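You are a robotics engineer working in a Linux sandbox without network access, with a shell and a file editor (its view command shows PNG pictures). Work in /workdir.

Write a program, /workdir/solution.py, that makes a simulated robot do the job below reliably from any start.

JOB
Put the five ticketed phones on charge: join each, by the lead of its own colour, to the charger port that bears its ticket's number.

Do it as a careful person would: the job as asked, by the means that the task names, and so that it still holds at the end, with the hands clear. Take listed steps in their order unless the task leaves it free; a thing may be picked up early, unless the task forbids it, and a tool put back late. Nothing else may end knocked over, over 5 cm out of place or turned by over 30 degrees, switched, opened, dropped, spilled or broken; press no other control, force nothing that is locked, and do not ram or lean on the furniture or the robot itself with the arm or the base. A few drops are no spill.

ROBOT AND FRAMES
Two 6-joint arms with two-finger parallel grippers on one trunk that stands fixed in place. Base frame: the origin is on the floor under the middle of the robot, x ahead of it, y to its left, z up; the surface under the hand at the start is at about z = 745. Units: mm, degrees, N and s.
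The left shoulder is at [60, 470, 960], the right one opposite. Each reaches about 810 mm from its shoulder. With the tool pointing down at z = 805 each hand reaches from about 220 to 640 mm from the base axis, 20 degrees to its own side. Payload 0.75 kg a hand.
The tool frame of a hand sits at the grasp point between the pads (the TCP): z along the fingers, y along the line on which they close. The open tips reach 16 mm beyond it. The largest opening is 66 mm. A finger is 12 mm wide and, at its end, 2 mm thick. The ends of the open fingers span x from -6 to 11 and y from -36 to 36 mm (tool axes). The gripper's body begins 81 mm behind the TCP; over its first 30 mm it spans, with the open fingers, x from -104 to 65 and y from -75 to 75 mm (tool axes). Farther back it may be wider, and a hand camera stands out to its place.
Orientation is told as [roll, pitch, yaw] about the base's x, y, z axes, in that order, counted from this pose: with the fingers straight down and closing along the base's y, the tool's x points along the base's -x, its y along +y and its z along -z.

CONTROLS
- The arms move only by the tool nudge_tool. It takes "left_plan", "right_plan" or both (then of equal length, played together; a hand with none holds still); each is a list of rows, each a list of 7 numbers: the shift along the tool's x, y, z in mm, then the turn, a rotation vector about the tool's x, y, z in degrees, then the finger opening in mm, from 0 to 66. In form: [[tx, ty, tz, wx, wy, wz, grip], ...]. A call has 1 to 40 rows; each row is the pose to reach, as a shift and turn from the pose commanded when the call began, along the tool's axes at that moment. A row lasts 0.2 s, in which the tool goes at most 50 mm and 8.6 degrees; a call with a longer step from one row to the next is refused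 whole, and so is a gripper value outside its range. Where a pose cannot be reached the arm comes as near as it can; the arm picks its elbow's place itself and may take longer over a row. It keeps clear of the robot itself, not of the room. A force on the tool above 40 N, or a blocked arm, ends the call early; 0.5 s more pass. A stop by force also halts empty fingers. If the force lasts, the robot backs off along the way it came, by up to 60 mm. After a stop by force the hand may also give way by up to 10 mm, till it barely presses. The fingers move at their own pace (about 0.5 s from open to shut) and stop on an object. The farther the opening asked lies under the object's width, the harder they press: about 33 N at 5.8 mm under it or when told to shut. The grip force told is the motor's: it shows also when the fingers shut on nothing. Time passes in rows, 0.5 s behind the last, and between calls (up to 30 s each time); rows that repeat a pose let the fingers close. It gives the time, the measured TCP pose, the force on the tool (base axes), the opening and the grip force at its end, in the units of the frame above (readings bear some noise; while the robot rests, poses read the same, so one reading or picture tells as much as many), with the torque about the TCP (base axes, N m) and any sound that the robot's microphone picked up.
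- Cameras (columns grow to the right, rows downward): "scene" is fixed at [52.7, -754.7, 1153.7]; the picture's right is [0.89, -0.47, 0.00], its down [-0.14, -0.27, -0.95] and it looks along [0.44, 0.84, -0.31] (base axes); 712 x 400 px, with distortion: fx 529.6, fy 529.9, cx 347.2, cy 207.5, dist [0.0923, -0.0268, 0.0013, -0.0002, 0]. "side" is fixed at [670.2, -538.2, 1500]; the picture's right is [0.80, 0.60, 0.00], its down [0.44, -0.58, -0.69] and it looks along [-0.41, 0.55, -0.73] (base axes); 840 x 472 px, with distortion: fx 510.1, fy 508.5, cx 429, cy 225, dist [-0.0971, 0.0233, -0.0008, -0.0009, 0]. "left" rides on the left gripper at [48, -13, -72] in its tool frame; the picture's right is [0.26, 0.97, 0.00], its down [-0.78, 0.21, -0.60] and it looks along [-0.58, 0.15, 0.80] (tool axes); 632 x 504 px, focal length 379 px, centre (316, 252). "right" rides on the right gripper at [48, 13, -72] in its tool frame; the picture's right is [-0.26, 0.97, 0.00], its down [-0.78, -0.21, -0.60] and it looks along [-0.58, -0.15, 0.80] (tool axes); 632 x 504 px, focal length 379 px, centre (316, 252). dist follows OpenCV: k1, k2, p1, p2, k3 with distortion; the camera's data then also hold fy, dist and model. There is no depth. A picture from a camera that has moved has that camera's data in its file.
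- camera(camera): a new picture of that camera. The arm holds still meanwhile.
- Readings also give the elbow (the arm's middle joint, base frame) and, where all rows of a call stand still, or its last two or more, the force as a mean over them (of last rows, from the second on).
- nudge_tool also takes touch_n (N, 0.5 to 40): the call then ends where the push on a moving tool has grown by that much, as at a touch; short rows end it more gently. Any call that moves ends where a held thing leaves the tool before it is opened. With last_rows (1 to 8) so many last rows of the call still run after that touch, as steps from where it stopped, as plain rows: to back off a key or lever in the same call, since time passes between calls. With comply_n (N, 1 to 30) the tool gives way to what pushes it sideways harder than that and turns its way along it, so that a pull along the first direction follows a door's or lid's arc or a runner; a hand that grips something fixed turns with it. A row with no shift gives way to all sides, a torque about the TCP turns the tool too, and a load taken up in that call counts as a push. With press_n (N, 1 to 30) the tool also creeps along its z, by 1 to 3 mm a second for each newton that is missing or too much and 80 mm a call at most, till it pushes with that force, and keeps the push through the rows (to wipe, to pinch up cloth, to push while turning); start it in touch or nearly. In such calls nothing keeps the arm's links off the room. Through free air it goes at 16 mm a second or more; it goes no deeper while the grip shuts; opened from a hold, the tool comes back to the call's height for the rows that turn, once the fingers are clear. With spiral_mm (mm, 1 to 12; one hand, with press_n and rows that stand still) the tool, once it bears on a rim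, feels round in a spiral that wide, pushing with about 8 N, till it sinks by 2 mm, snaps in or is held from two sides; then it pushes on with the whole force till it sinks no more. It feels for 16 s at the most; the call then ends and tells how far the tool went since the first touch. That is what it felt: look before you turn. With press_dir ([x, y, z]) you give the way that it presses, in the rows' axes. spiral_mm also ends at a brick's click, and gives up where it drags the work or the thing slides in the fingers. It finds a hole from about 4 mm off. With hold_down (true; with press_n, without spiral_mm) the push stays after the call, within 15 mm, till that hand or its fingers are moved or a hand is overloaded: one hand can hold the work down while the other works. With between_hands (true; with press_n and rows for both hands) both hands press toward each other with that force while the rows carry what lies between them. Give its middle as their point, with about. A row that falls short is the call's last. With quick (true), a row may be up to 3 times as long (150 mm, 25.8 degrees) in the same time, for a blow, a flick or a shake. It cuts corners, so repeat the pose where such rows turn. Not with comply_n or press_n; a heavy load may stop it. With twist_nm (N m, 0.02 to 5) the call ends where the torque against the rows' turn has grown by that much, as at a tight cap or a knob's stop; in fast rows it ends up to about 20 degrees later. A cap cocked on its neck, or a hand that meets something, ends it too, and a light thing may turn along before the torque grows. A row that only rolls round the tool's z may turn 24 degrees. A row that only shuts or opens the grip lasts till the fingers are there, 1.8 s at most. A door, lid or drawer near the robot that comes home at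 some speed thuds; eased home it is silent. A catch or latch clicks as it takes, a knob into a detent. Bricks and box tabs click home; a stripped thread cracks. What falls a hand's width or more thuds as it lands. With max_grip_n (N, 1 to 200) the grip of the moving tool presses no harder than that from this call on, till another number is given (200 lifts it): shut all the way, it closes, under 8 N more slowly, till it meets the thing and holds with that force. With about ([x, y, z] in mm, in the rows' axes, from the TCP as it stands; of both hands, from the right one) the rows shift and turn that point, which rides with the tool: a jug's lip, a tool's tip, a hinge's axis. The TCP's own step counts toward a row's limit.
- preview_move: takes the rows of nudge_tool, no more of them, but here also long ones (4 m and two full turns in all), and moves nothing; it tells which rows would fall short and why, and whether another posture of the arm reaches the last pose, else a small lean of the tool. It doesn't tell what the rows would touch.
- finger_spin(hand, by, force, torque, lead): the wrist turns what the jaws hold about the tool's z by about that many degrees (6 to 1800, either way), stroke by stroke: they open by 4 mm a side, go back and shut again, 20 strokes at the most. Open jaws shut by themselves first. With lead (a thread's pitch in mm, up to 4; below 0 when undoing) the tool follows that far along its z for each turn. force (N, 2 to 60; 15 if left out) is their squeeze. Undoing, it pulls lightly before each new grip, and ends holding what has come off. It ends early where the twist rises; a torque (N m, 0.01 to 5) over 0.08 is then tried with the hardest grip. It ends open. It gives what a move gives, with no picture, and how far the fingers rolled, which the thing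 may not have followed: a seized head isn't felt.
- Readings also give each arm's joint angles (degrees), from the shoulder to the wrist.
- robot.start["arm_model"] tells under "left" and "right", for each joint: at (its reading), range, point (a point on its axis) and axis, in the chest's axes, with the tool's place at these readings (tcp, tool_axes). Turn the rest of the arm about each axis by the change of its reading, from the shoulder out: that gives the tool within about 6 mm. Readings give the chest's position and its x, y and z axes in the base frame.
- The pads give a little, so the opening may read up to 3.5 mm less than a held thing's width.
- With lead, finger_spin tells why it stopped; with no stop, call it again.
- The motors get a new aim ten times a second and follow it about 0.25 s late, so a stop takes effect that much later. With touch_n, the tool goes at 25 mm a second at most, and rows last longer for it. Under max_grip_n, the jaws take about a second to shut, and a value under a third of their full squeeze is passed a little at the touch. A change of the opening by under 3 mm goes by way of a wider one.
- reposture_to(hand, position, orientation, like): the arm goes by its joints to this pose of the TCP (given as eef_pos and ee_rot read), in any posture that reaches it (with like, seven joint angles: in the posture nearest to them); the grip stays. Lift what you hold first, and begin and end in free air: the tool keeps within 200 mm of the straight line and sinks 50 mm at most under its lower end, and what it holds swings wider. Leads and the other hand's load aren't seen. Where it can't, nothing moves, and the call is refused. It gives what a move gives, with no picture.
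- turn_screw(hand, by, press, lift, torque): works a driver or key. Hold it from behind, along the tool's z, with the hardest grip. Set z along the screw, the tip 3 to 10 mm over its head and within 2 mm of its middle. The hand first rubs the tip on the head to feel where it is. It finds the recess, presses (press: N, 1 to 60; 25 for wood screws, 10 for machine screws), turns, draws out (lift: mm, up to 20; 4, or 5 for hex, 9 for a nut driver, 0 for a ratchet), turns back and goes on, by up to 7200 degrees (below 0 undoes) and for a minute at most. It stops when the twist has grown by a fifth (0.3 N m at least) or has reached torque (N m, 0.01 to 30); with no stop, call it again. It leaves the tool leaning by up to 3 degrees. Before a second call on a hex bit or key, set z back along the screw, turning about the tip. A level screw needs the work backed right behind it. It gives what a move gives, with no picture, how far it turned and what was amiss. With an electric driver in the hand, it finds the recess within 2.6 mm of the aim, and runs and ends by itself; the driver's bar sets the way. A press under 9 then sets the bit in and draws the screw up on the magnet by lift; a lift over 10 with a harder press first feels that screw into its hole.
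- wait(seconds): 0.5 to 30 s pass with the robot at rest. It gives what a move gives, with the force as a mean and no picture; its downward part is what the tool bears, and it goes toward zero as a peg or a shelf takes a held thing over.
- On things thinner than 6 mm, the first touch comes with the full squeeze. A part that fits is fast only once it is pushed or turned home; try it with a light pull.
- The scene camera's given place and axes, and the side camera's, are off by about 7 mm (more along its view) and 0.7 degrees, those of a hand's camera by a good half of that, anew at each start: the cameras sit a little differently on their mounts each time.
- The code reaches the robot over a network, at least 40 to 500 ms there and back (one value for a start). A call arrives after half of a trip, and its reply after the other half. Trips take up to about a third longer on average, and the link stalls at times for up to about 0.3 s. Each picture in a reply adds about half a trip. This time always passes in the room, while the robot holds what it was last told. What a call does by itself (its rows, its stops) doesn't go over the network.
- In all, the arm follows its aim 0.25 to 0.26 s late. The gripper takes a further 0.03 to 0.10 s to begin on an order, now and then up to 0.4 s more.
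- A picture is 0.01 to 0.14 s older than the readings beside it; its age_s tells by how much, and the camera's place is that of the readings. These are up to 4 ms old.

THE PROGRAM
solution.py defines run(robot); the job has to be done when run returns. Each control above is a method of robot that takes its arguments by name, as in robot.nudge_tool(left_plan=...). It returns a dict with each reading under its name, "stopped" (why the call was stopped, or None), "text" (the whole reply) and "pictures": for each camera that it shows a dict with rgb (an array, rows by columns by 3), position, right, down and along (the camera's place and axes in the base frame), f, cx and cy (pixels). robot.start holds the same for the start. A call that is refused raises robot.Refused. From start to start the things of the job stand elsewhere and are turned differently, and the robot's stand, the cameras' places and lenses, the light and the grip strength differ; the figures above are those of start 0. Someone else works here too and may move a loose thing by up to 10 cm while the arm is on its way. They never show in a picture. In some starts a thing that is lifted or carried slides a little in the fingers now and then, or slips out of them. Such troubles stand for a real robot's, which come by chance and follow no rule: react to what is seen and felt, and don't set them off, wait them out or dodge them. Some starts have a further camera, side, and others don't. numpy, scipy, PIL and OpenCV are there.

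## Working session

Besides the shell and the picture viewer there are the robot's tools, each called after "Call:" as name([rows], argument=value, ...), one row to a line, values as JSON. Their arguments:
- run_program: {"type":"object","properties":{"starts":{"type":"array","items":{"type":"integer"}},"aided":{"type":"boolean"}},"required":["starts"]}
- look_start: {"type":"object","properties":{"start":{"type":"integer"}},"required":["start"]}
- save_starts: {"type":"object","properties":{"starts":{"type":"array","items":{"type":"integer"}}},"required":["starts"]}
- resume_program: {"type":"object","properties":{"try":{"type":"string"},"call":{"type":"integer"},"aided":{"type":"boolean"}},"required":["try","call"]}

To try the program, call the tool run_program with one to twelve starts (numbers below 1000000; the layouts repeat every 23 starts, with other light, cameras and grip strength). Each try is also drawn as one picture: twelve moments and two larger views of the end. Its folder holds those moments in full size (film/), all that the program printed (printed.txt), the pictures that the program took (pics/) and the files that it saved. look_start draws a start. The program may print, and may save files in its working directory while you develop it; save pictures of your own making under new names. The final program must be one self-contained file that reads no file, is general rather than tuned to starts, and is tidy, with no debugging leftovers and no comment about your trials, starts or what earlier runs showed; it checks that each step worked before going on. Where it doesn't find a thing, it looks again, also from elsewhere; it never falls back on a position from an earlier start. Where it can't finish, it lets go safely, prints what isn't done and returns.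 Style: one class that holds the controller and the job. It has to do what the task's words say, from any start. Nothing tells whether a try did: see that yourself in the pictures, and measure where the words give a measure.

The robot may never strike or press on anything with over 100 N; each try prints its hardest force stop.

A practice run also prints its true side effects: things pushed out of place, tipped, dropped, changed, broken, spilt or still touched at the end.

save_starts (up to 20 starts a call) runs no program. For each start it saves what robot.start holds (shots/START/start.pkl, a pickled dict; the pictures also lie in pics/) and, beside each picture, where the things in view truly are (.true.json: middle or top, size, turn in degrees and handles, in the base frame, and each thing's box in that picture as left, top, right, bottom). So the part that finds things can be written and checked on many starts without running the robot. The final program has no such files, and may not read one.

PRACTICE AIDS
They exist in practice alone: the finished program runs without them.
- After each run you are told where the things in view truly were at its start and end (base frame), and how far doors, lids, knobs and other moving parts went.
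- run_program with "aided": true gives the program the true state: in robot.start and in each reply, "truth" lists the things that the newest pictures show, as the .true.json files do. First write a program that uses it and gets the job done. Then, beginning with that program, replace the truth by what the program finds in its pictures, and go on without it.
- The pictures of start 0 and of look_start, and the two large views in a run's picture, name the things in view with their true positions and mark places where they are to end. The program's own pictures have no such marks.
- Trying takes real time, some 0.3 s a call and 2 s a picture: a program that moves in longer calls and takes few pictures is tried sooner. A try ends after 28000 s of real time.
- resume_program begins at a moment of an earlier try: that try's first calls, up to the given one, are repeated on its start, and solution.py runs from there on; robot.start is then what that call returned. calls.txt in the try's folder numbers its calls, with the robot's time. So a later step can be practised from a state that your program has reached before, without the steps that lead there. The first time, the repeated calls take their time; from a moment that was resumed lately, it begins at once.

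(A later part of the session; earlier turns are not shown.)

```bash
cd /workdir; cat src/d_things.py; cat src/c_sight.py
```

```text
    # ------------------------------------------------------------------ tickets and plugs

    @staticmethod
    def patch(view, middle, half, shape):
        """The pixels of a level rectangle, or None if the picture does not show all of it."""
        x, y = np.meshgrid(*(np.linspace(h, -h, count) for h, count in zip(half, shape)), indexing="ij")
        pixels = project(view, view.camera, np.dstack([x, y, 0 * x]) + middle)
        hidden = sample(view.covered, pixels, 1).any()
        return None if hidden or blocked(view.camera[:3, 3], np.array([middle], float), *CHARGER)[0] else pixels

    def read_tickets(self, views):
        """Pairs each phone with the port whose label looks like its ticket's number; False if one is not seen well."""
        def clearest(middle, half, shape):
            seen = [(view, self.patch(view, middle, half, shape)) for view in views if view.rack_points]
            seen = [(view, pixels) for view, pixels in seen if pixels is not None]
            return max(seen, key=lambda pair: np.prod(np.ptp(pair[1], axis=(0, 1))), default=None)

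        tickets = [clearest((35.5, y, 47), (16, 12), (33, 25)) for y in BAYS]
        labels = [clearest((17.7, y, 70), (16.6, 13.1), (39, 31)) for y in PORTS]
        cases = [clearest((9, y, 47), (4, 15), (5, 15)) for y in BAYS]
        if any(seen is None for seen in tickets + labels + cases):
            return False
        tickets, labels = ([sample(view.channels[HIGH], pixels) for view, pixels in seen] for seen in (tickets, labels))
        likeness = np.array([[cv2.matchTemplate(label, ticket, cv2.TM_CCOEFF_NORMED).max() for label in labels]
                             for ticket in tickets])
        bays, ports = linear_sum_assignment(-likeness)
        if likeness[bays, ports].min() < 0.7:
            return False
        for number, (port, (view, pixels)) in enumerate(zip(ports, cases)):
            hues, chroma, high = (sample(image, np.round(pixels))
                                  for image in (view.hue * DEG, view.channels[CHROMA], view.channels[HIGH]))
            lead = SimpleNamespace(number=number, hue=np.arctan2(np.median(np.sin(hues)), np.median(np.cos(hues))),
                                   strength=np.median(chroma / (high + DIMNESS)))
            large, small = (SimpleNamespace(lead=lead, kind=kind, hole=hole, size=PLUGS[kind], seated=False, seen=False,
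                                            pose=frame(shift=(-100, hole, 0)), turns=0, setbacks=0, ways=[], mistakes=[], spots=[])
                            for kind, hole in (("large", PORTS[port]), ("small", BAYS[number])))
            large.partner, small.partner, lead.plugs = small, large, (large, small)
            self.leads.append(lead)
            self.plugs += [large, small]
        return True

    @staticmethod
    def tint(view, lead, strictness=2):
        """How strongly each pixel shows a lead's colour; without strictness, blurred edges stay where they are."""
        away = view.hue * np.float32(DEG) - np.float32(lead.hue)
        likeness = np.cos(away) - strictness * np.abs(np.sin(away))
        return 3 * view.channels[CHROMA] * (np.maximum(likeness, 0) if strictness else likeness)

    def chart(self, view):
        """Sorts a picture's pixels by the leads' colours, and draws what it shows of the table into the map."""
        view.labels = np.full(view.hue.shape, FREE, np.uint8)
        for lead in self.leads:
            view.labels[self.tint(view, lead) > 1.2 * lead.strength * (view.channels[HIGH] + DIMNESS)] = lead.number
        free, round_it = view.labels == FREE, np.ones((7, 7))
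        view.labels[free & (cv2.erode(view.labels, round_it) < cv2.dilate(view.labels * ~free, round_it))] = SEAM
        rays = unit(np.dstack([np.indices(view.size).T - view.centre, np.full(view.hue.shape, view.focal)]))
        too_far = -rays @ view.camera[2, :3] < max(0.42, view.camera[2, 3] / 450)
        view.loose = np.where(too_far | (view.covered > 0), np.uint8(UNSEEN), view.labels)
        for number, bay in enumerate(BAYS):
            phone = corners((-2, PHONE[0]), *PHONE[1:]) + (0, bay, HOLE_HEIGHT)
            view.loose[fill(np.full_like(view.labels, UNSEEN), view, view.camera, phone, number) == view.labels] = UNSEEN
        for plug in self.plugs:
            if plug.seated:
                fill(view.loose, view, view.camera, carry(seat_of(plug), corners((-28, 0), 20, 10)), UNSEEN)
        view.layers = [layer(view, height, 2) for height in LAYERS]
        view.table = layer(view, LAYERS[0])
        self.table = np.where(view.table == UNSEEN, self.table, view.table)
        self.views.append(view)

    def lumps(self, lead):
        """Places where the recent pictures agree on a lump of a lead's colour, thicker than its cable."""
        scores, found = [], []
        for number, height in enumerate(LAYERS):
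            total, least, count = 0, 1, 0
            for labels in (view.layers[number] for view in self.views):
                own, leads, unseen = (cv2.GaussianBlur(np.float32(part), (0, 0), 2.25)
                                      for part in (labels == lead.number, labels < FREE, labels == UNSEEN))
                bulk = own / (1 - 0.7 * (leads - own)) - 3 * np.maximum(cv2.blur(own, (31, 31)) - 0.25, 0)
                seen = unseen < 0.3
                total, least, count = total + bulk * seen, np.minimum(least, np.where(seen, bulk, 1)), count + seen
            scores.append((count > (number > 0)) * (total / np.maximum(count, 1) + least) / 2 - height / 1000)
        best = np.max(scores, 0)
        while len(found) < 8 and best.max() > 0.42:
            row, column = np.unravel_index(best.argmax(), best.shape)
            height = LAYERS[np.argmax([score[row, column] for score in scores])]
            found.append(np.r_[MAP_CORNER + (2 * row, 2 * column), height])
            cv2.circle(best, (int(column), int(row)), 7, 0, -1)
        return found

    def spot_plug(self, plug):
        """Where the recent pictures most likely show a loose plug, or None."""
        loose, best = [end for end in plug.lead.plugs if not end.seated], None
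        fits = [self.refit(end) for end in loose if end.seen]
        for place in [None, *self.lumps(plug.lead)]:
            if place is not None:
                fits += [self.fit_plug(end, *guess) for end in loose for guess in self.guesses(end, place)]
            fits = sorted(filter(None, fits), key=lambda fit: -fit.merit)
            best = next((fit for fit in fits if fit.plug is plug and (fit is fits[0] or apart(fit.pose, fits[0].pose) > 12)), None)
            if best and best.quality > 0.85:
                break
        return best

    def refit(self, plug):
        return self.fit_plug(plug, angles_of(plug.pose), middle_of(plug.pose))

    def witnesses(self, place):
        """The recent pictures that show all round a place; the three closest, the closest first."""
        ring = place + grid((-14, 0, 14), (-14, 0, 14), (0,))[None]
        views = [view for view in self.views if (place - view.camera[:3, 3]) @ view.camera[:3, 2] > 20
                 and np.sum(sample(view.loose, project(view, view.camera, ring), UNSEEN) == UNSEEN) < 4]
        return sorted(views, key=lambda view: np.linalg.norm(place - view.camera[:3, 3]))[:3]

    @staticmethod
    def match_stencil(views, plug, angles, places):
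        """How well a plug's stencil matches the pictures at each of some angles, and at which of the places."""
        worth = np.array([[0.6] * FREE + [1, 0], [0.3] * FREE + [-1, 0]])
        worth[:, plug.lead.number] = -1, 1
        turns = Rotation.from_euler("xyz", angles, degrees=True).as_matrix()
        above = places[:, 2] - resting_height(plug.size, turns)[:, None]
        scores = np.minimum(above + 1, 0) / 20 - np.clip(above, 0, 25) / 400 - np.abs(angles) @ [[0.0005], [0.001], [0]]
        for view in views:
            points, weights = plug_stencil(plug.size, unit(places.mean(0) - view.camera[:3, 3]) @ turns)
            pixels = project(view, view.camera, np.float32(points @ turns.transpose(0, 2, 1))[:, None] + np.float32(places[:, None]))
            labels = sample(view.loose, pixels.reshape(-1, len(weights), 2), UNSEEN)
            scores += (worth[np.int8(weights > 0), labels] @ np.abs(weights)).reshape(scores.shape) / len(views)
        return scores.max(1), places[scores.argmax(1)]

    def guesses(self, plug, place):
        """Two ways, of different headings, in which a plug may lie near a place: its angles and its middle."""
        steps = np.arange(-10, 10.1, 2.5)
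        angles = grid((0, 90), (0, -35, 35) if place[2] > 10 else (0,), range(0, 360, 15))
        scores, places = self.match_stencil(self.witnesses(place), plug, angles, place + grid(steps, steps, (0,)))
        first = scores.argmax()
        second = np.argmax(scores * (np.cos((angles[:, 2] - angles[first, 2]) * DEG) < 0.7))
        return [(angles[index], places[index]) for index in (first, second) if scores[index] > max(0.4, scores[first] - 0.2)]

    def fit_plug(self, plug, angles, place):
        """Fits a loose plug: first its stencil to its colour in several pictures, then its outline to the closest."""
        views = self.witnesses(place)
        if not views:
            return None
        view, ray = views[0], place - views[0].camera[:3, 3]
        ways = np.array([(1, 0, 0), (0, 1, 0), ray / ray[2]])
        for scale in (1, 1, 1, 0.5, 0.25):
            steps = np.array([0, -scale, scale])
            turns = grid((0, 90), angles[1] + 14 * steps, angles[2] + 8 * steps)
            scores, places = self.match_stencil(views, plug, turns, place + grid(2 * steps, 2 * steps, 7 * steps) @ ways)
            angles, place = turns[scores.argmax()], places[scores.argmax()]
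        if scores.max() < 0.45:
            return None
        guess = frame(Rotation.from_euler("xyz", angles, degrees=True).as_rotvec(), place)
        guess = shifted(guess, ways[2] * max(resting_height(plug.size, guess[:3, :3]) - place[2], -2))
        guess = guess @ frame(shift=(plug.size.body[0] / 2, 0, 0))
        view.channels[TINT] = self.tint(view, plug.lead)
        hidden = np.uint8((view.loose != FREE) & (view.loose != plug.lead.number))
        reaches = np.maximum(np.array([3, 2, 1.2, 0.8]) * view.focal / np.linalg.norm(ray), 2)
        fit = self.fit_edges(view, lambda change: inverse(nudged(guess, change)) @ view.camera,
                             lambda eye: plug_edges(eye, plug.size), np.zeros(6),
                             np.diag([3 * DEG, 5 * DEG, 5 * DEG, 3, 2, 2]) ** 2, np.zeros(6), reaches, hidden)
        pose = nudged(guess, fit.value) if fit.share > 0.45 else guess
        quality = 0.7 * scores.max() + 0.3 * fit.share
        merit = quality - 0.1 * sum(apart(pose, mistake) < 10 for mistake in plug.mistakes[-3:])
        if plug.seen:
            merit += 0.15 * (same_place(pose, plug.pose) and quality > 0.6) - min(apart(pose, plug.pose), 150) / 2500
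        close = sum(np.linalg.norm(place - each.camera[:3, 3]) < 2 * NEAR_LOOK for each in views)
        return SimpleNamespace(plug=plug, pose=pose, quality=quality, merit=merit, close_looks=close, score=scores.max(), share=fit.share)

    def sight_held_plug(self, arm, view):
        """Finds how the plug sits between the fingers; False if it is not seen there."""
        plug, middle, opening = arm.held, frame(shift=(-12, 0, 0)), arm.width + PAD_GIVE
        last = cant_of(inverse(plug.in_hand))
        square = plug.in_hand @ middle @ frame((last * DEG, 0, 0))
        spread = np.diag([5 * DEG, 12 * DEG, 2 * DEG, 5, 0.4, 4]) ** 2

        def placed(change):
            return nudged(square, np.r_[0, change[1:]]) @ frame((-change[0], 0, 0)) @ inverse(middle)

        def fitted(cant, guess, reaches):
            return self.fit_edges(view, lambda change: inverse(placed(change)) @ self.mount(arm),
                                  lambda eye: plug_edges(eye, plug.size, placed(guess), opening),
                                  np.r_[cant * DEG, np.zeros(5)], spread, guess, reaches)

        view.channels[TINT], fits = self.tint(view, plug.lead), []
        cants = [cant for cant in (last, *sorted(range(-75, 91, 15), key=abs))
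                 if abs(np.abs([np.cos(cant * DEG), np.sin(cant * DEG)]) @ plug.size.body[1:] - opening) < 1.5]
        for cant, (pitch, along, up) in itertools.product(cants, HELD_GUESSES):
            fit = fitted(cant, np.array([cant * DEG, pitch * DEG, 0, along, 0, up]), (12, 8, 5, 3))
            fits.append((fit.share * fit.agreeing * (1 - abs(cant - last) / 400), cant, fit))
            if fit.share > (0.72 if abs(cant) < 8 else 0.85):
                break
        _, cant, best = max(fits, key=lambda entry: entry[0], default=(0, 0, None))
        if best is None or best.share < 0.5:
            return False
        view.channels[TINT] = self.tint(view, plug.lead, 0)
        plug.in_hand, plug.fit = placed(fitted(cant, best.value, (2, 2, 2)).value), best
        return True

    def draped(self, arm, view, lead, points):
        """Whether a picture shows another lead at some points that ride with the tool."""
        labels = sample(view.labels, project(view, self.mount(arm), points[None]), UNSEEN)
        return np.mean((labels < SEAM) & (labels != lead.number)) > 0.06

    def sight_seat(self, view, plug):
        """What a picture shows at a plug's hole: how much more of its colour than of bare ground, and its gap or None."""
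        seats = [seat_of(plug) @ frame((0, 0, swing * DEG)) for swing in (0, -6, 6, -12, 12)]
        backs = np.array([carry(seat, grid((-21, -18, -15, -12), (-4, 0, 4), (4,))) for seat in seats])
        shown = np.where(view.covered > 0, np.uint8(UNSEEN), view.labels)
        labels = sample(shown, project(view, view.camera, backs), UNSEEN)
        presence = np.mean(labels == plug.lead.number, 1) - np.mean(labels == FREE, 1)
        seat, view.channels[TINT] = seats[presence.argmax()], self.tint(view, plug.lead)
        fit = self.fit_edges(view, lambda change: inverse(nudged(seat, change)) @ view.camera,
                             lambda eye: plug_edges(eye, plug.size), np.zeros(6),
                             np.diag([3 * DEG, 4 * DEG, 5 * DEG, 4, 1, 0.5]) ** 2, np.zeros(6), (12, 8, 5, 3, 2),
                             np.uint8((shown != FREE) & (shown != plug.lead.number)))
        return presence.max(), -fit.value[3] if fit.share > 0.5 and fit.covariance[3, 3] < 1 else None

    # ------------------------------------------------------------------ sight

    def new_view(self, arm, picture):
        """A picture with the table's grey made white, split into channels and classes of colour."""
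        rgb = cv2.GaussianBlur(np.asarray(picture["rgb"], np.float32), (0, 0), 0.7)
        if arm.white is None:
            high, low = rgb.max(2), rgb.min(2)
            arm.white = np.median(rgb[(high > 70) & (high < 240) & (low > 0.78 * high)], 0)
        rgb /= arm.white
        hue, saturation, high = cv2.split(cv2.cvtColor(rgb, cv2.COLOR_RGB2HSV))
        chroma = saturation * high
        classes = np.full(hue.shape, OTHER, np.uint8)
        classes[(saturation < 0.15) & (high > 0.55)] = GREY
        classes[(np.abs(hue - 30) < 8) & (saturation > 0.25) & (saturation < 0.62) & (high > 0.25)] = WOOD
        brownish = (hue > 13) & (hue < 60) & ((hue < 38) | (saturation < 0.5))
        classes[(saturation > 0.3) & (high > 0.3) & ~brownish] = PAINT
        classes[(high < 0.5) & (chroma < 0.09)] = DARK
        view = SimpleNamespace(focal=picture["f"], centre=np.array([picture["cx"], picture["cy"]]), hue=hue,
                               channels=[high - chroma, high, (rgb[..., 0] - rgb[..., 2]) * 1.5, chroma, None],
                               classes=classes, size=np.array(hue.shape[::-1]))
        view.covered = self.finger_mask(arm, view)
        return view

    def finger_mask(self, arm, view):
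        """The pixels that the hand itself, or the plug in it, takes up."""
        hulls = [(FINGER_HULL + (0, arm.width / 2, 0)) * (1, side, 1) for side in (-1, 1)]
        hulls = [np.int32(project(view, self.mount(arm), hull)) for hull in hulls]
        mask = cv2.morphologyEx(np.uint8(view.classes == DARK), cv2.MORPH_OPEN, np.ones((25, 25)))
        mask[:max(hull[0, 1] for hull in hulls) + 15] = 0
        for hull in hulls:
            cv2.fillConvexPoly(mask, cv2.convexHull(hull), 1)
        mask = cv2.dilate(mask, np.ones((5, 5)))
        if arm.held:
            (length, width, height), nose = arm.held.size.body, arm.held.size.nose
            for box in (corners((-length - 40, 0), width, height), corners((0, nose[0]), *nose[1:])):
                fill(mask, view, self.mount(arm), carry(arm.held.in_hand, box), 1)
        return mask

    def look(self, arm):
        """Takes a picture, and corrects the arm's estimate by what it shows of the rack."""
        reply = self.robot.camera(camera=arm.name)
        self.listen(reply)
        picture = reply["pictures"][arm.name]
        arm.joints = self.backward(arm, self.camera_reading(picture) @ inverse(arm.mount), arm.joints)[0]
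        view = self.new_view(arm, picture)
        self.age_estimate(arm)
        view.rack_points = self.sight_rack(arm, view)
        view.camera = self.camera(arm)
        return view

    def age_estimate(self, arm):
        """The slack of the joints is the less known, the farther they have moved."""
        kept = np.ones(len(arm.state))
        kept[SLACK] = 0.97 * np.exp(-np.linalg.norm(arm.joints - arm.last_seen) / (70 * DEG))
        arm.state, arm.last_seen = arm.state * kept, arm.joints
        arm.covariance = arm.covariance * np.outer(kept, kept) + np.diag((1 - kept ** 2) * FIRST_SPREAD ** 2)

    @staticmethod
    def match_edges(view, camera, edges, reach, hidden):
        """Seeks each edge point across its edge; gives the points, where they were found and the edges' normals."""
        outward = unit(np.cross(edges.tangent, edges.point - camera[:3, 3]))
        outward *= -np.sign(np.sum(outward * edges.higher, 1, keepdims=True))
        points = edges.point + outward * edges.radius[:, None]
        pixels = project(view, camera, points)
        normals = unit(project(view, camera, points + edges.tangent) - pixels)[:, ::-1] * (-1, 1)
        normals *= np.sign(np.sum((pixels - project(view, camera, points + outward)) * normals, 1, keepdims=True))
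        shown = edges.shown & np.all((pixels > 4) & (pixels < view.size - 5), 1)
        shown &= (points - camera[:3, 3]) @ camera[:3, 2] > 20
        offsets = np.arange(-reach - 1.5, reach + 1.6, 0.5)
        lines = pixels[:, None] + offsets[:, None] * normals[:, None]
        profiles = np.zeros(lines.shape[:2])
        for channel in set(edges.channel):
            profiles[edges.channel == channel] = sample(view.channels[channel], lines[edges.channel == channel])
        rise, offsets = profiles[:, 4:] - profiles[:, :-4], offsets[3:-3]
        best = np.argmax(rise[:, 1:-1] * (1 - 0.4 * (offsets / reach) ** 2), 1)
        left, peak, right = (rise[np.arange(len(rise)), best + k] for k in range(3))
        fraction = np.clip(0.5 * (left - right) / np.minimum(left - 2 * peak + right, -1e-6), -1, 1)
        hits = pixels + (offsets[best] + 0.5 * fraction)[:, None] * normals
        if hidden is not None:
            shown &= ~sample(hidden, hits[:, None] + np.array([[-2], [0], [2]]) * normals[:, None]).any(1)
        found = shown & (peak > 0.07) & (peak >= np.maximum(left, right))
        return points[found], hits[found], normals[found], shown.sum()

    def fit_edges(self, view, camera_at, edges_from, prior, covariance, guess, reaches, hidden=None):
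        """Finds the parameters at which a model's edges lie on those of the picture."""
        information, spread = np.linalg.inv(covariance), np.sqrt(np.diag(covariance))
        result = SimpleNamespace(value=prior, covariance=covariance, agreeing=0, share=0.0)
        for reach in reaches:
            camera = camera_at(guess)
            points, hits, normals, shown = self.match_edges(view, camera, edges_from(camera[:3, 3]), reach, hidden)
            if len(points) < 8:
                return result
            for _ in range(2):
                misses, jacobian = slope(lambda value: np.sum((project(view, camera_at(value), points) - hits) * normals, 1),
                                         guess, spread * 1e-3)
                scale = 0.5 * reach
                weighted = jacobian.T / (1 + (misses / scale) ** 2) ** 2 / scale ** 2
                system = weighted @ jacobian + information
                guess = guess - np.linalg.solve(system, weighted @ misses + information @ (guess - prior))
        agreeing = np.sum(np.abs(misses) < 1.2)
        return SimpleNamespace(value=guess, covariance=np.linalg.inv(system), agreeing=agreeing, share=agreeing / shown)

    def sight_fingers(self, arm):
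        """Finds where the camera sits on the hand, from the outline of the open fingers."""
        view = self.new_view(arm, self.robot.start["pictures"][arm.name])
        view.channels[HIGH] = np.minimum(view.channels[HIGH], 1.0)
        edges, smooth = finger_edges(arm.width), cv2.GaussianBlur(np.minimum(view.channels[HIGH], 0.6), (0, 0), 2)
        shifts = np.array(list(itertools.product(range(-14, 15), range(-14, 15), range(-12, 13, 3))), float)
        points = edges.point - (shifts @ arm.mount[:3, :3].T)[:, None]
        across = unit(np.cross(edges.tangent, edges.point - arm.mount[:3, 3]))
        across *= np.sign(np.sum(across * edges.higher, 1, keepdims=True))
        contrast = sum(side * sample(smooth, project(view, arm.mount, points + side * across), 0.4) for side in (-1, 1))
        guess = arm.state.copy()
        guess[MOUNT][3:] = shifts[contrast.sum(1).argmax()]
        fit = self.fit_edges(view, lambda state: self.mount(arm, state), lambda eye: edges,
                             arm.state, arm.covariance, guess, (8, 5, 3, 2, 1.5))
        if fit.share > 0.4:
            arm.state, arm.covariance = fit.value, fit.covariance

    def sight_rack(self, arm, view):
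        """Corrects the estimate by the rack's edges; gives the number of edge points that agree with it."""
        camera = self.camera(arm)
        _, jacobian = slope(lambda state: twist(inverse(camera) @ self.camera(arm, state)), arm.state, FIRST_SPREAD * 1e-3)
        doubt = jacobian @ arm.covariance @ jacobian.T
        distance = np.hypot(camera[0, 3], camera[2, 3] - HOLE_HEIGHT)
        blur = view.focal * np.sqrt(np.trace(doubt[:3, :3]) + np.trace(doubt[3:, 3:]) / distance ** 2)
        guess, needed, taken = arm.state, 12, {plug.hole for plug in self.plugs if plug.seated}
        if blur > 15:
            guess = guess + arm.covariance @ jacobian.T @ np.linalg.solve(doubt, self.seek_rack(view, camera, doubt))
            needed = 80
        reaches = [reach for reach in (10, 7, 4, 3, 2, 2) if reach < max(4 * blur, 5)]
        fit = self.fit_edges(view, lambda state: self.camera(arm, state), lambda eye: rack_edges(eye, taken),
                             arm.state, arm.covariance, guess, reaches, view.covered)
        if fit.agreeing < needed or fit.share < 0.45:
            return 0
        arm.state, arm.covariance = fit.value, fit.covariance
        return fit.agreeing

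    def seek_rack(self, view, camera, doubt):
        """The change of the camera's pose at which the rack's colours best match the picture."""
        points, kinds = rack_patches()
        local = carry(inverse(camera), points)
        scores = [cv2.GaussianBlur(np.float32((view.classes == kind) * 2.0 - 0.7) * (1 - view.covered), (0, 0), 2)
                  for kind in range(OTHER)]
        changes = self.random.multivariate_normal(np.zeros(6), doubt, 12000)
        for scatter in (0.3, 0.2, 0.12, 0.07, 0.04, 0.02, 0):
            seen = (local - changes[:, None, 3:]) @ Rotation.from_rotvec(changes[:, :3]).as_matrix()
            pixels = project(view, np.eye(4), seen)
            score = sum(sample(image, pixels[:, kinds == kind]).sum(1) for kind, image in enumerate(scores))
            score -= np.sum(changes @ np.linalg.inv(doubt) * changes, 1)
            best = changes[np.argsort(-score)[:60]]
            spread = np.cov(best.T) * 0.2 + np.diag([0.05] * 3 + [20] * 3) ** 2 * scatter ** 2
            changes = np.r_[best, best.repeat(40, 0) + self.random.multivariate_normal(np.zeros(6), spread, 2400)]
        return best[0]
```

```bash
cd /workdir; cat src/b_arm.py; cat off.py; cat g0.py; cat k2.py; cat s1.py; cat ph.py
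```

```text
class ChargingJob:
    """The controller of both arms, their sight, and the job."""

    def __init__(self, robot):
        self.robot = robot
        self.arms = [self.new_arm("left", 1), self.new_arm("right", -1)]
        self.random = np.random.default_rng(0)
        self.leads, self.plugs, self.views = [], [], []
        self.snapped = self.popped = False
        self.troubles = (RuntimeError, robot.Refused)
        self.table = np.full(MAP_SHAPE, UNSEEN, np.uint8)

    # ------------------------------------------------------------------ the arms

    def new_arm(self, name, side):
        start = self.robot.start
        model, chest = start["arm_model"][name], frame(shift=start["chest position"])
        chest[:3, :3] = Rotation.from_matrix(np.transpose(start["chest axes"])).as_matrix()
        home = frame(shift=model["tcp"])
        home[:3, :3] = Rotation.from_matrix(np.transpose(model["tool_axes"])).as_matrix()
        state = np.zeros(len(FIRST_SPREAD))
        state[RACK] = 525, 80, 745, 0
        arm = SimpleNamespace(
            name=name, side=side, home=chest @ home, rest=np.array(model["at"])[JOINTS] * DEG,
            axes=unit(np.array(model["axis"])[JOINTS]) @ chest[:3, :3].T,
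            pivots=carry(chest, np.array(model["point"])[JOINTS]), limits=np.array(model["range"])[JOINTS].T * DEG,
            state=state, covariance=np.diag(FIRST_SPREAD ** 2), white=None, held=None, grip=66.0,
            parked=False, located=False)
        arm.limits[0, ELBOW] = LEAST_BEND
        arm.mount = inverse(arm.home) @ self.camera_reading(start["pictures"][name])
        arm.joints = arm.last_seen = arm.rest
        self.take_readings(arm, start)
        arm.command = arm.joints + self.softness(arm, arm.joints)[0]
        return arm

    @staticmethod
    def camera_reading(picture):
        pose = frame(shift=picture["position"])
        pose[:3, :3] = Rotation.from_matrix(np.transpose([picture[k] for k in ("right", "down", "along")])).as_matrix()
        return pose

    @staticmethod
    def forward(arm, joints):
        """The tool's pose in the base frame, and how it turns and shifts with each joint."""
        pose, axes, pivots = np.eye(4), [], []
        for axis, pivot, angle in zip(arm.axes, arm.pivots, joints - arm.rest):
            axes.append(pose[:3, :3] @ axis)
            pivots.append(carry(pose, pivot))
            turn = frame(axis * angle)
            turn[:3, 3] = pivot - turn[:3, :3] @ pivot
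            pose = pose @ turn
        pose = pose @ arm.home
        return pose, np.c_[axes, np.cross(axes, pose[:3, 3] - pivots)].T

    def backward(self, arm, goal, joints):
        """The joint angles near the given ones that put the tool at a pose in the base frame, and the miss."""
        weights = np.array([200, 200, 200, 1, 1, 1])
        for _ in range(40):
            pose, jacobian = self.forward(arm, joints)
            miss = np.r_[twist(goal @ inverse(pose))[:3], goal[:3, 3] - pose[:3, 3]] * weights
            if np.abs(miss).max() < 0.01:
                break
            jacobian = jacobian * weights[:, None]
            step = np.linalg.solve(jacobian.T @ jacobian + 20 * np.eye(6), jacobian.T @ miss)
            joints = joints + step / max(1, np.abs(step).max() / 0.3)
        return joints, np.linalg.norm(miss)

    def take_readings(self, arm, reply):
        reading = hand_pose(reply[arm.name + "_eef_pos"], *reply[arm.name + "_ee_rot"])
        arm.joints = self.backward(arm, reading, np.array(reply[arm.name + "_joint angles"])[JOINTS] * DEG)[0]
        arm.width = reply[arm.name + "_gripper_width"]
        arm.force, arm.torque = np.array(reply[arm.name + "_wrist_force"]), np.array(reply[arm.name + "_torque"])

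    @staticmethod
    def rack(state):
        """The rack's pose in the base frame."""
        return frame((0, 0, state[RACK][3]), state[RACK][:3])

    def tool(self, arm, state=None):
        """Where the tool truly is."""
        state = arm.state if state is None else state
        return nudged(inverse(self.rack(state)) @ self.forward(arm, arm.joints + state[OFFSETS])[0], state[SLACK])

    def mount(self, arm, state=None):
        """Where the camera truly sits on the tool."""
        return nudged(arm.mount, (arm.state if state is None else state)[MOUNT])

    def camera(self, arm, state=None):
        return self.tool(arm, state) @ self.mount(arm, state)

    def joints_for(self, arm, pose, near, margin):
        """The joint readings at which the tool truly has a pose, or None if it is out of reach."""
        offsets = arm.state[OFFSETS]
        goal = self.rack(arm.state) @ pose @ inverse(nudged(np.eye(4), arm.state[SLACK]))
        joints, miss = self.backward(arm, goal, near + offsets)
        joints = joints - offsets
        inside = np.all((joints > arm.limits[0] + margin) & (joints < arm.limits[1] - margin))
        return joints if miss < 0.5 and inside else None

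    def route(self, arm, goals, stride, margin=BARE, leeway=40, start=None):
        """Joint readings along straight lines through the goals, or None if they leave the arm's reach.

        Where a line lies just out of reach, it is drawn in toward the shoulder, by the leeway at the most.
        """
        here, joints = start or (self.tool(arm), arm.joints)
        path, shoulder = [], carry(inverse(self.rack(arm.state)), arm.pivots[1])
        for goal in goals:
            change = twist(inverse(here) @ goal)
            count = int(max(np.linalg.norm(change[3:]) / stride, np.linalg.norm(change[:3]) / (6 * DEG))) + 1
            for part in np.arange(1, count + 1) / count:
                pose = nudged(here, change * part)
                inward = unit((shoulder - (pose @ WRIST)[:3]) * (1, 1, 0))
                tries = (self.joints_for(arm, shifted(pose, inward * way), joints, margin) for way in range(0, leeway + 1, 2))
                joints = next((each for each in tries if each is not None), None)
                if joints is None:
                    return None
                path.append(joints)
            here = goal
        return path

    def softness(self, arm, joints):
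        """The sag and the friction of each joint; the shoulder's grow with the arm's reach."""
        wrist, load = self.forward(arm, joints)[0] @ WRIST, np.ones(6)
        load[1] = np.hypot(*(wrist[:2] - arm.pivots[1][:2])) / 500
        return SAG * load, FRICTION * load

    def move(self, arm, *goals, stride=30.0, grip=None):
        """Takes the tool along straight lines through the goals."""
        path = self.route(arm, goals, stride)
        if path is None:
            raise RuntimeError(f"the {arm.name} hand cannot reach that far")
        if grip is not None:
            arm.grip = float(grip)
        self.glide(arm, path)

    def glide(self, arm, path):
        """Runs through joint readings, and eases to a halt."""
        path = [arm.joints, *path]
        while np.abs(path[-1] - path[-2])[:3].max() > 0.5 * DEG:
            path.insert(-1, 0.45 * path[-2] + 0.55 * path[-1])
        for piece in np.array_split(path[1:], len(path) // 30 + 1):
            self.follow(arm, piece)

    def follow(self, arm, path):
        """Runs through joint readings; each joint is sent beyond its aim by what its friction swallows."""
        before = reached = arm.joints
        play = arm.command - before - self.softness(arm, before)[0]
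        commands, way, run = [arm.command], np.zeros(6), np.zeros(6)
        for aim in path:
            step = np.where(np.abs(aim - reached) > SMALLEST_STEP, aim - reached, 0)
            run = np.where(step * way < 0, 0, run) + np.abs(step)
            reached, way = reached + step, np.where(step != 0, np.sign(step), way)
            sag, friction = self.softness(arm, aim)
            beyond = np.maximum(friction - 0.08 * DEG, way * play) * (FRICTION > 0)
            commands.append(np.where(way != 0, reached + sag + way * beyond, arm.command))
        self.send(arm, commands[1:])
        sag, friction = self.softness(arm, arm.joints)
        went = arm.joints - before
        play = np.clip(commands[-1] - arm.joints - sag, -friction - 0.4 * DEG, friction + 0.4 * DEG)
        sliding = (run > 0.5 * DEG) | (went * way > 0.1 * DEG)
        arm.command = arm.joints + sag + np.where(sliding & (FRICTION > 0), way * friction, play)

    def send(self, arm, commands):
        """Sends the motors through a list of aims, as rows of shifts and turns."""
        poses = [self.forward(arm, command)[0] for command in (arm.command, *commands)]
        rows = []
        for last, pose in zip(poses, poses[1:]):
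            change = twist(inverse(last) @ pose)
            count = int(max(np.linalg.norm(change[3:]) / 49, np.linalg.norm(change[:3]) / (8.4 * DEG))) + 1
            for part in np.arange(1, count + 1) / count:
                row = twist(inverse(poses[0]) @ nudged(last, change * part))
                rows.append([*row[3:].tolist(), *(row[:3] / DEG).tolist(), arm.grip])
        arm.command = commands[-1]
        self.nudge(arm, (rows + rows[-1:])[-40:])

    def leverage(self, arm, point):
        """Where a point that rides with the tool is, and how it shifts with each joint."""
        at, shift = slope(lambda state: carry(self.tool(arm, state), point), arm.state, FIRST_SPREAD * 1e-3)
        return at, shift[:, OFFSETS]

    def trim(self, arm, point, place):
        """A small step of the three large joints that takes a point, which rides with the tool, to a place."""
        at, shift = self.leverage(arm, point)
        step = np.linalg.solve(shift[:, :3], place - at)
        self.follow(arm, [arm.joints + np.r_[step / max(1, np.abs(step).max() / (3 * DEG)), 0, 0, 0]])

    def settle(self, arm, goal, tolerance):
        """Trims the fingertips to their place in a pose; gives how far they stay above it.

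        The tolerance tells how far they may lie off: along, across, above and below.
        """
        place = carry(goal, TIPS)
        for count in range(4):
            along, across, up = (carry(self.tool(arm), TIPS) - place) @ level(goal)[:3, :3]
            if count == 3 or np.all(np.less((abs(along), abs(across), up, -up), tolerance)) or (count and arm.force[2] > 6):
                break
            self.trim(arm, TIPS, place + (0, 0, up if -tolerance[3] < up < 0 else 0))
        if max(abs(along), abs(across)) > 7:
            raise RuntimeError(f"the {arm.name} hand did not get to its place")
        return up

    def nudge(self, arm, rows):
        reply = self.robot.nudge_tool(**{arm.name + "_plan": rows})
        for each in self.arms:
            self.take_readings(each, reply)
        self.listen(reply)
        if reply["stopped"]:
            arm.command = arm.joints + self.softness(arm, arm.joints)[0]
            raise RuntimeError(f"the {arm.name} hand was stopped: {reply['stopped']}")

    def listen(self, reply):
        self.snapped |= "snap" in reply["text"]
        self.popped |= "pop" in reply["text"]

    def set_grip(self, arm, width):
        arm.grip = float(width)
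        self.nudge(arm, [[0, 0, 0, 0, 0, 0, arm.grip]] * 2)

    # ------------------------------------------------------------------ getting about

    def other(self, arm):
        return self.arms[arm is self.arms[0]]

    def from_base(self, arm, place, **angles):
        return hand_pose(np.subtract(place, arm.state[RACK][:3]), **angles)

    def ready_pose(self, arm):
        return self.from_base(arm, (360, 220 * arm.side, 900))

    def spare_reach(self, arm, poses):
        """About how much farther the arm could stretch than it has to for some poses."""
        wrists = (self.rack(arm.state) @ poses @ WRIST)[..., :3]
        return REACH - np.linalg.norm(wrists - arm.pivots[1], axis=-1)

    def ease(self, arm, pose, margin=AMPLE):
        """How far (degrees) the wrist stays from lying straight on its way down to a pose; 0 if out of reach."""
        if self.spare_reach(arm, pose) < -15:
            return 0
        ready = self.ready_pose(arm)
        path = self.route(arm, (raised(pose), pose), 60, margin, 0, (ready, self.joints_for(arm, ready, arm.rest, 0)))
        return 0 if path is None else max(np.min(path, 0)[WRIST_BEND] / DEG, 0)

    def has_room(self, pose, opening):
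        """Whether a hand at this pose stays clear of the rack and of the plugs in it."""
        x, y, z = carry(pose, np.r_[finger_points(opening), GRIPPER_BODY]).T
        hits = (x > -2) & (z < np.where(np.abs(y) < CHARGER[1][1] + 10, CHARGER[1][2], HOLE_HEIGHT + PHONE[2]) + 5)
        for plug in self.plugs:
            hits |= plug.seated & (x > -38) & (np.abs(y - plug.hole) < 14) & (z < HOLE_HEIGHT + 9)
        return not hits.any()

    def travel(self, arm, goal, grip=None):
        """Goes up, across and down to a pose, with the other hand out of the way."""
        self.park(self.other(arm))
        arm.parked = False
        here, there = raised(self.tool(arm)), raised(goal)
        halfway = hand_pose((here + there)[:3, 3] / 2, yaw=-30 * arm.side)
        for detour, bend in (([], 12), ([halfway], 8), ([], 5), ([halfway], 2), ([self.ready_pose(arm)], 0)):
            path = self.route(arm, (here, *detour, there, goal), 60)
            if path is not None and np.min(path, 0)[WRIST_BEND] > bend * DEG:
                break
        self.move(arm, here, *detour, there, goal, stride=20 if arm.held else 35, grip=grip)

    def park(self, arm):
        """Lifts a hand and takes it aside by its joints, which works from any posture."""
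        if not arm.parked:
            up = self.route(arm, [raised(self.tool(arm))], 40) or [arm.joints - (0, 10 * DEG, 0, 0, 0, 0)]
            aside = self.joints_for(arm, self.from_base(arm, (320, 370 * arm.side, 960)), arm.rest, 0)
            count = int(np.max(np.abs(aside - up[-1]) / DEG / (3, 3, 4, 5, 5, 5))) + 2
            self.glide(arm, [*up[:-1], *np.linspace(up[-1], aside, count)])
            arm.parked = True
import pickle,json,glob,cv2,numpy as np,time,sys
np.set_printoptions(suppress=True,linewidth=190,precision=2)
exec(''.join(open(f).read() for f in sorted(glob.glob('/workdir/src/[a-y]_*.py'))))
def getpic(path):
    c=json.load(open(path[:-4]+'.json')); c['rgb']=cv2.imread(path)[:,:,::-1]; return c
class Fake:
    def __init__(s,st): s.start=pickle.load(open(f'/workdir/shots/{st}/start.pkl','rb'))
    def camera(s,camera): return {'pictures':{camera:getpic(s.path)}}
def replay(job,arm,path):
    job.robot.path=path; v=job.look(arm); v.path=path; return v
from tools import montage,zoom
def dots(im,v,cam,P,col,s=1,r=1):
    for u in project(v,cam,np.array(P,float)):
        if np.abs(u).max()<3000: cv2.circle(im,tuple(int(round(x)) for x in (u+.5)*s-.5),r,col,-1)
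    return im
def raw(v,s=1): return cv2.resize(cv2.imread(v.path),None,fx=s,fy=s,interpolation=cv2.INTER_CUBIC)
PAL=np.array([(0,0,0),(200,200,200),(40,80,120),(255,0,255),(0,100,0)],np.uint8)
def looks(run):
    f=open(f'/workdir/runs/{run}/looks.pkl','rb'); L=[]
    while True:
        try: L.append(pickle.load(f))
        except EOFError: break
    P=sorted(p for p in glob.glob(f'/workdir/runs/{run}/pics/*.png') if not p.split('/')[-1].startswith('000_') and ('left' in p or 'right' in p))
    P.sort(key=lambda p:int(p.split('/')[-1].split('_')[0]))
    P=P[-len(L):] if len(P)>len(L) else P
    return {l[0]:(l,p) for l,p in zip(L,P)}
HUE=[-92,128,-138,45,1]
COL = ['purple', 'green', 'blue', 'yellow', 'red']
def nm(p): return '%s %s' % (p.kind, COL[p.lead.number])
def again(entry, chart=False, rack=True):
    import copy
    (n,a,d,truth,c),p=entry; job=ChargingJob.__new__(ChargingJob); job.__dict__.update(copy.deepcopy(d)); job.table=np.full(MAP_SHAPE,UNSEEN,np.uint8); job.views=[]; job.troubles=(RuntimeError,)
    arm=job.arms[a]; v=job.new_view(arm,getpic(p)); v.path=p; v.rack_points=job.sight_rack(arm,v) if rack else 0; v.camera=job.camera(arm); v.truth=truth; v.c=c; v.n=n
    if chart: job.chart(v)
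    return job,arm,v
def truepos(v,plug):
    t=v.truth.get(nm(plug)+' plug')
    if not t: return None
    a=(t['yaw']+90)*DEG; d=(plug.size.body[0]-plug.size.nose[0])/2; up=(t.get('tilt',90)-90)*DEG
    return np.array(t['centre'])-(525,v.c,745)+d*np.array([np.cos(a)*np.cos(up),np.sin(a)*np.cos(up),np.sin(up)]), t['yaw']+90, t.get('tilt',90)-90
MP=np.array([(200,50,150),(0,200,0),(255,80,0),(0,220,255),(0,0,255),(255,255,255),(180,180,180),(0,0,0)],np.uint8)
def fmp(T): return 'None' if T is None else '%s %s' % (T[:3, 3].round(1), Rotation.from_matrix(T[:3, :3]).as_euler('xyz', degrees=True).round(1))
def outline(im,v,pose,size,s,col=(0,255,255)):
    cam=inverse(pose)@v.camera; e=plug_edges(cam[:3,3],size)
    o=unit(np.cross(e.tangent,e.point-cam[:3,3])); o*=-np.sign((o*e.higher).sum(1,keepdims=True)); P=e.point+o*e.radius[:,None]
    dots(im,v,cam,P[e.shown],col,s); dots(im,v,cam,P[~e.shown],(0,0,255),s); return im
def crop(im,v,P,s,n=400):
    u=project(v,v.camera,np.array([P],float))[0]*s; return cv2.getRectSubPix(im,(n,n),(float(u[0]),float(u[1])))
import sys,glob,cv2,numpy as np,pickle,os
def picmap(run):
    c=f'tmp/pm_{run}.pkl'
    if os.path.exists(c): return pickle.load(open(c,'rb'))
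    import off
    m={n:e[1] for n,e in off.looks(run).items()}; pickle.dump(m,open(c,'wb')); return m
def sheet(run,ns,cols=4,w=420,out='tmp/m.png'):
    ims=[]; M=picmap(run)
    for n in ns:
        p=M[n]
        im=cv2.imread(p); im=cv2.resize(im,(w,int(w*im.shape[0]/im.shape[1])),interpolation=cv2.INTER_AREA); cv2.putText(im,f'{n}{p.split("_")[-1][0]}',(5,20),0,0.7,(0,255,255),2); ims.append(im)
    while len(ims)%cols: ims.append(0*ims[0])
    cv2.imwrite(out,np.vstack([np.hstack(ims[i:i+cols]) for i in range(0,len(ims),cols)]))
if __name__=='__main__':
    run=sys.argv[1]; ns=[]
    if os.path.exists('tmp/m.png'): os.remove('tmp/m.png')
    for a in sys.argv[2:]:
        if '-' in a: lo,hi=map(int,a.split('-')); ns+=[n for n in picmap(run) if lo<=n<=hi]
        else: ns.append(int(a))
    cols=2 if len(ns)<=4 else 3 if len(ns)<=9 else 4
    sheet(run,ns,cols,{2:560,3:440,4:360}[cols]); print(ns)
from off import *
def ck(run,n):
    j=ChargingJob.__new__(ChargingJob); _,d=pickle.load(open(f'runs/{run}/ck{n:04d}.pkl','rb')); j.__dict__.update(d); j.views=[]; j.troubles=(RuntimeError,); return j
if __name__=='__main__':
    j=ck('017_start11',188); a=j.arms[0]
    print(a.joints/DEG,a.limits/DEG,j.spare_reach(a,j.tool(a)),j.spare_reach(a,raised(j.tool(a))),j.tool(a))
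    for e in (0,5,10,15,20,25,30):
        q=a.joints.copy(); q[2]=e*DEG; q0=a.joints; a.joints=q; print(e,j.spare_reach(a,j.tool(a))); a.joints=q0
    for e in range(30,181,10):
        q=a.joints.copy(); q[2]=e*DEG; q0=a.joints; a.joints=q; print(e,j.spare_reach(a,j.tool(a))); a.joints=q0
import sys,re,glob
run=sys.argv[1]; only=sys.argv[2:]
for d in sorted(glob.glob(f'runs/{run}_start*'),key=lambda d:int(d.split('start')[1])):
    if only and d.split('start')[1] not in only: continue
    print('==',d); cur=''
    for l in open(d+'/notes.txt'):
        l=l.rstrip()
        if l.startswith(('CROSS',)): print(l)
        elif l.startswith('CK'):
            if cur: print(cur)
            cur=l[3:].replace('ADVANCE ','')
        elif l.startswith(' found'):
            m=re.search(r'\[([^\]]*)\] \[([^\]]*)\]',l); p=[round(float(x)) for x in m[1].split()]; a=[round(float(x)) for x in m[2].split()]; cur+=f' {p}{a}'.replace(', ',',')
        elif l.startswith(' leg'): w=l.split(); cur=re.sub(r' <[^>]*>$','',cur)+' <%s %s %s%s>'%(w[1][0],w[2],w[w.index('grip')+1],' CABLE' if 'CABLE' in l else '')
        elif l.startswith(' PASS from'): cur+=' P'
        elif l.startswith(' MEETING') and 'None' in l: cur+=' nomeet'
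        elif l.startswith(' FEED'): cur+=' SNAP' if 'SNAP' in l else ' f'
        elif l.startswith('SETBACK'): cur+=' !'+l.split('(',1)[1][1:45]
        elif 'pop' in l and 'heard' in l: cur+=' POP'
        elif l.startswith('INSPECTED'): cur+=l[9:]
        elif l.startswith(('TIMEOUT','Traceback')): cur+=' '+l
    print(cur)
import sys,off,glob,numpy as np
for d in sorted(glob.glob(f'runs/{sys.argv[1]}_start*'),key=lambda d:int(d.split('start')[1])):
    run=d.split('/')[1]; L=off.looks(run); last={}; out=[]
    for n,((_,a,dd,truth,c),p) in L.items():
        for k,t in truth.items():
            if 'phone' in k and c is not None:
                P=np.array(t['centre'])-(600,c+off.BAYS[off.COL.index(k.split()[0])],785)
                if k not in last: last[k]=P
                if np.abs(P-last[k]).max()>1.5: out.append(f'#{n} {k.split()[0]} {P.astype(int)}'); last[k]=P
    print(run,'; '.join(out))
```

```bash
cd /workdir; python g0.py 020_start12 585-640; python ph.py 020
```

```text
[585, 587, 589, 591, 599, 607, 609, 611, 620, 622, 624, 632, 635, 637]
020_start0 
020_start1 #505 green [-2  0  0]
020_start3 #599 green [-121    3  -10]; #653 green [-116  -11   -6]; #705 green [-103   -2   -4]; #725 green [-110   -2   -8]; #731 green [-113    2   -9]; #749 green [-109   -2   -8]; #766 green [-122   -2    9]; #772 green [-124   -1  -10]; #782 blue [-43   0   0]; #793 red [-2  0  0]; #834 blue [-71  -1  20]; #837 blue [-30   0   1]; #839 blue [-18   0   0]; #861 blue [0 0 0]; #924 green [-127    4    9]; #926 green [-137   -2  -13]
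020_start4 
020_start10 #568 yellow [-2  0  0]; #681 yellow [-29   1  21]; #684 yellow [-27   0   0]; #686 yellow [-17   0   0]; #709 yellow [0 0 0]
020_start12 #562 purple [-30   0   0]; #577 purple [-34   0   0]; #585 purple [-94   1  -7]; #599 purple [-110    2  -11]; #607 purple [-113    2  -12]; #632 purple [-115    2  -12]; #694 purple [-122   -1  -14]
020_start15 
020_start16 
020_start18 
020_start20 
020_start21 
020_start22 
```

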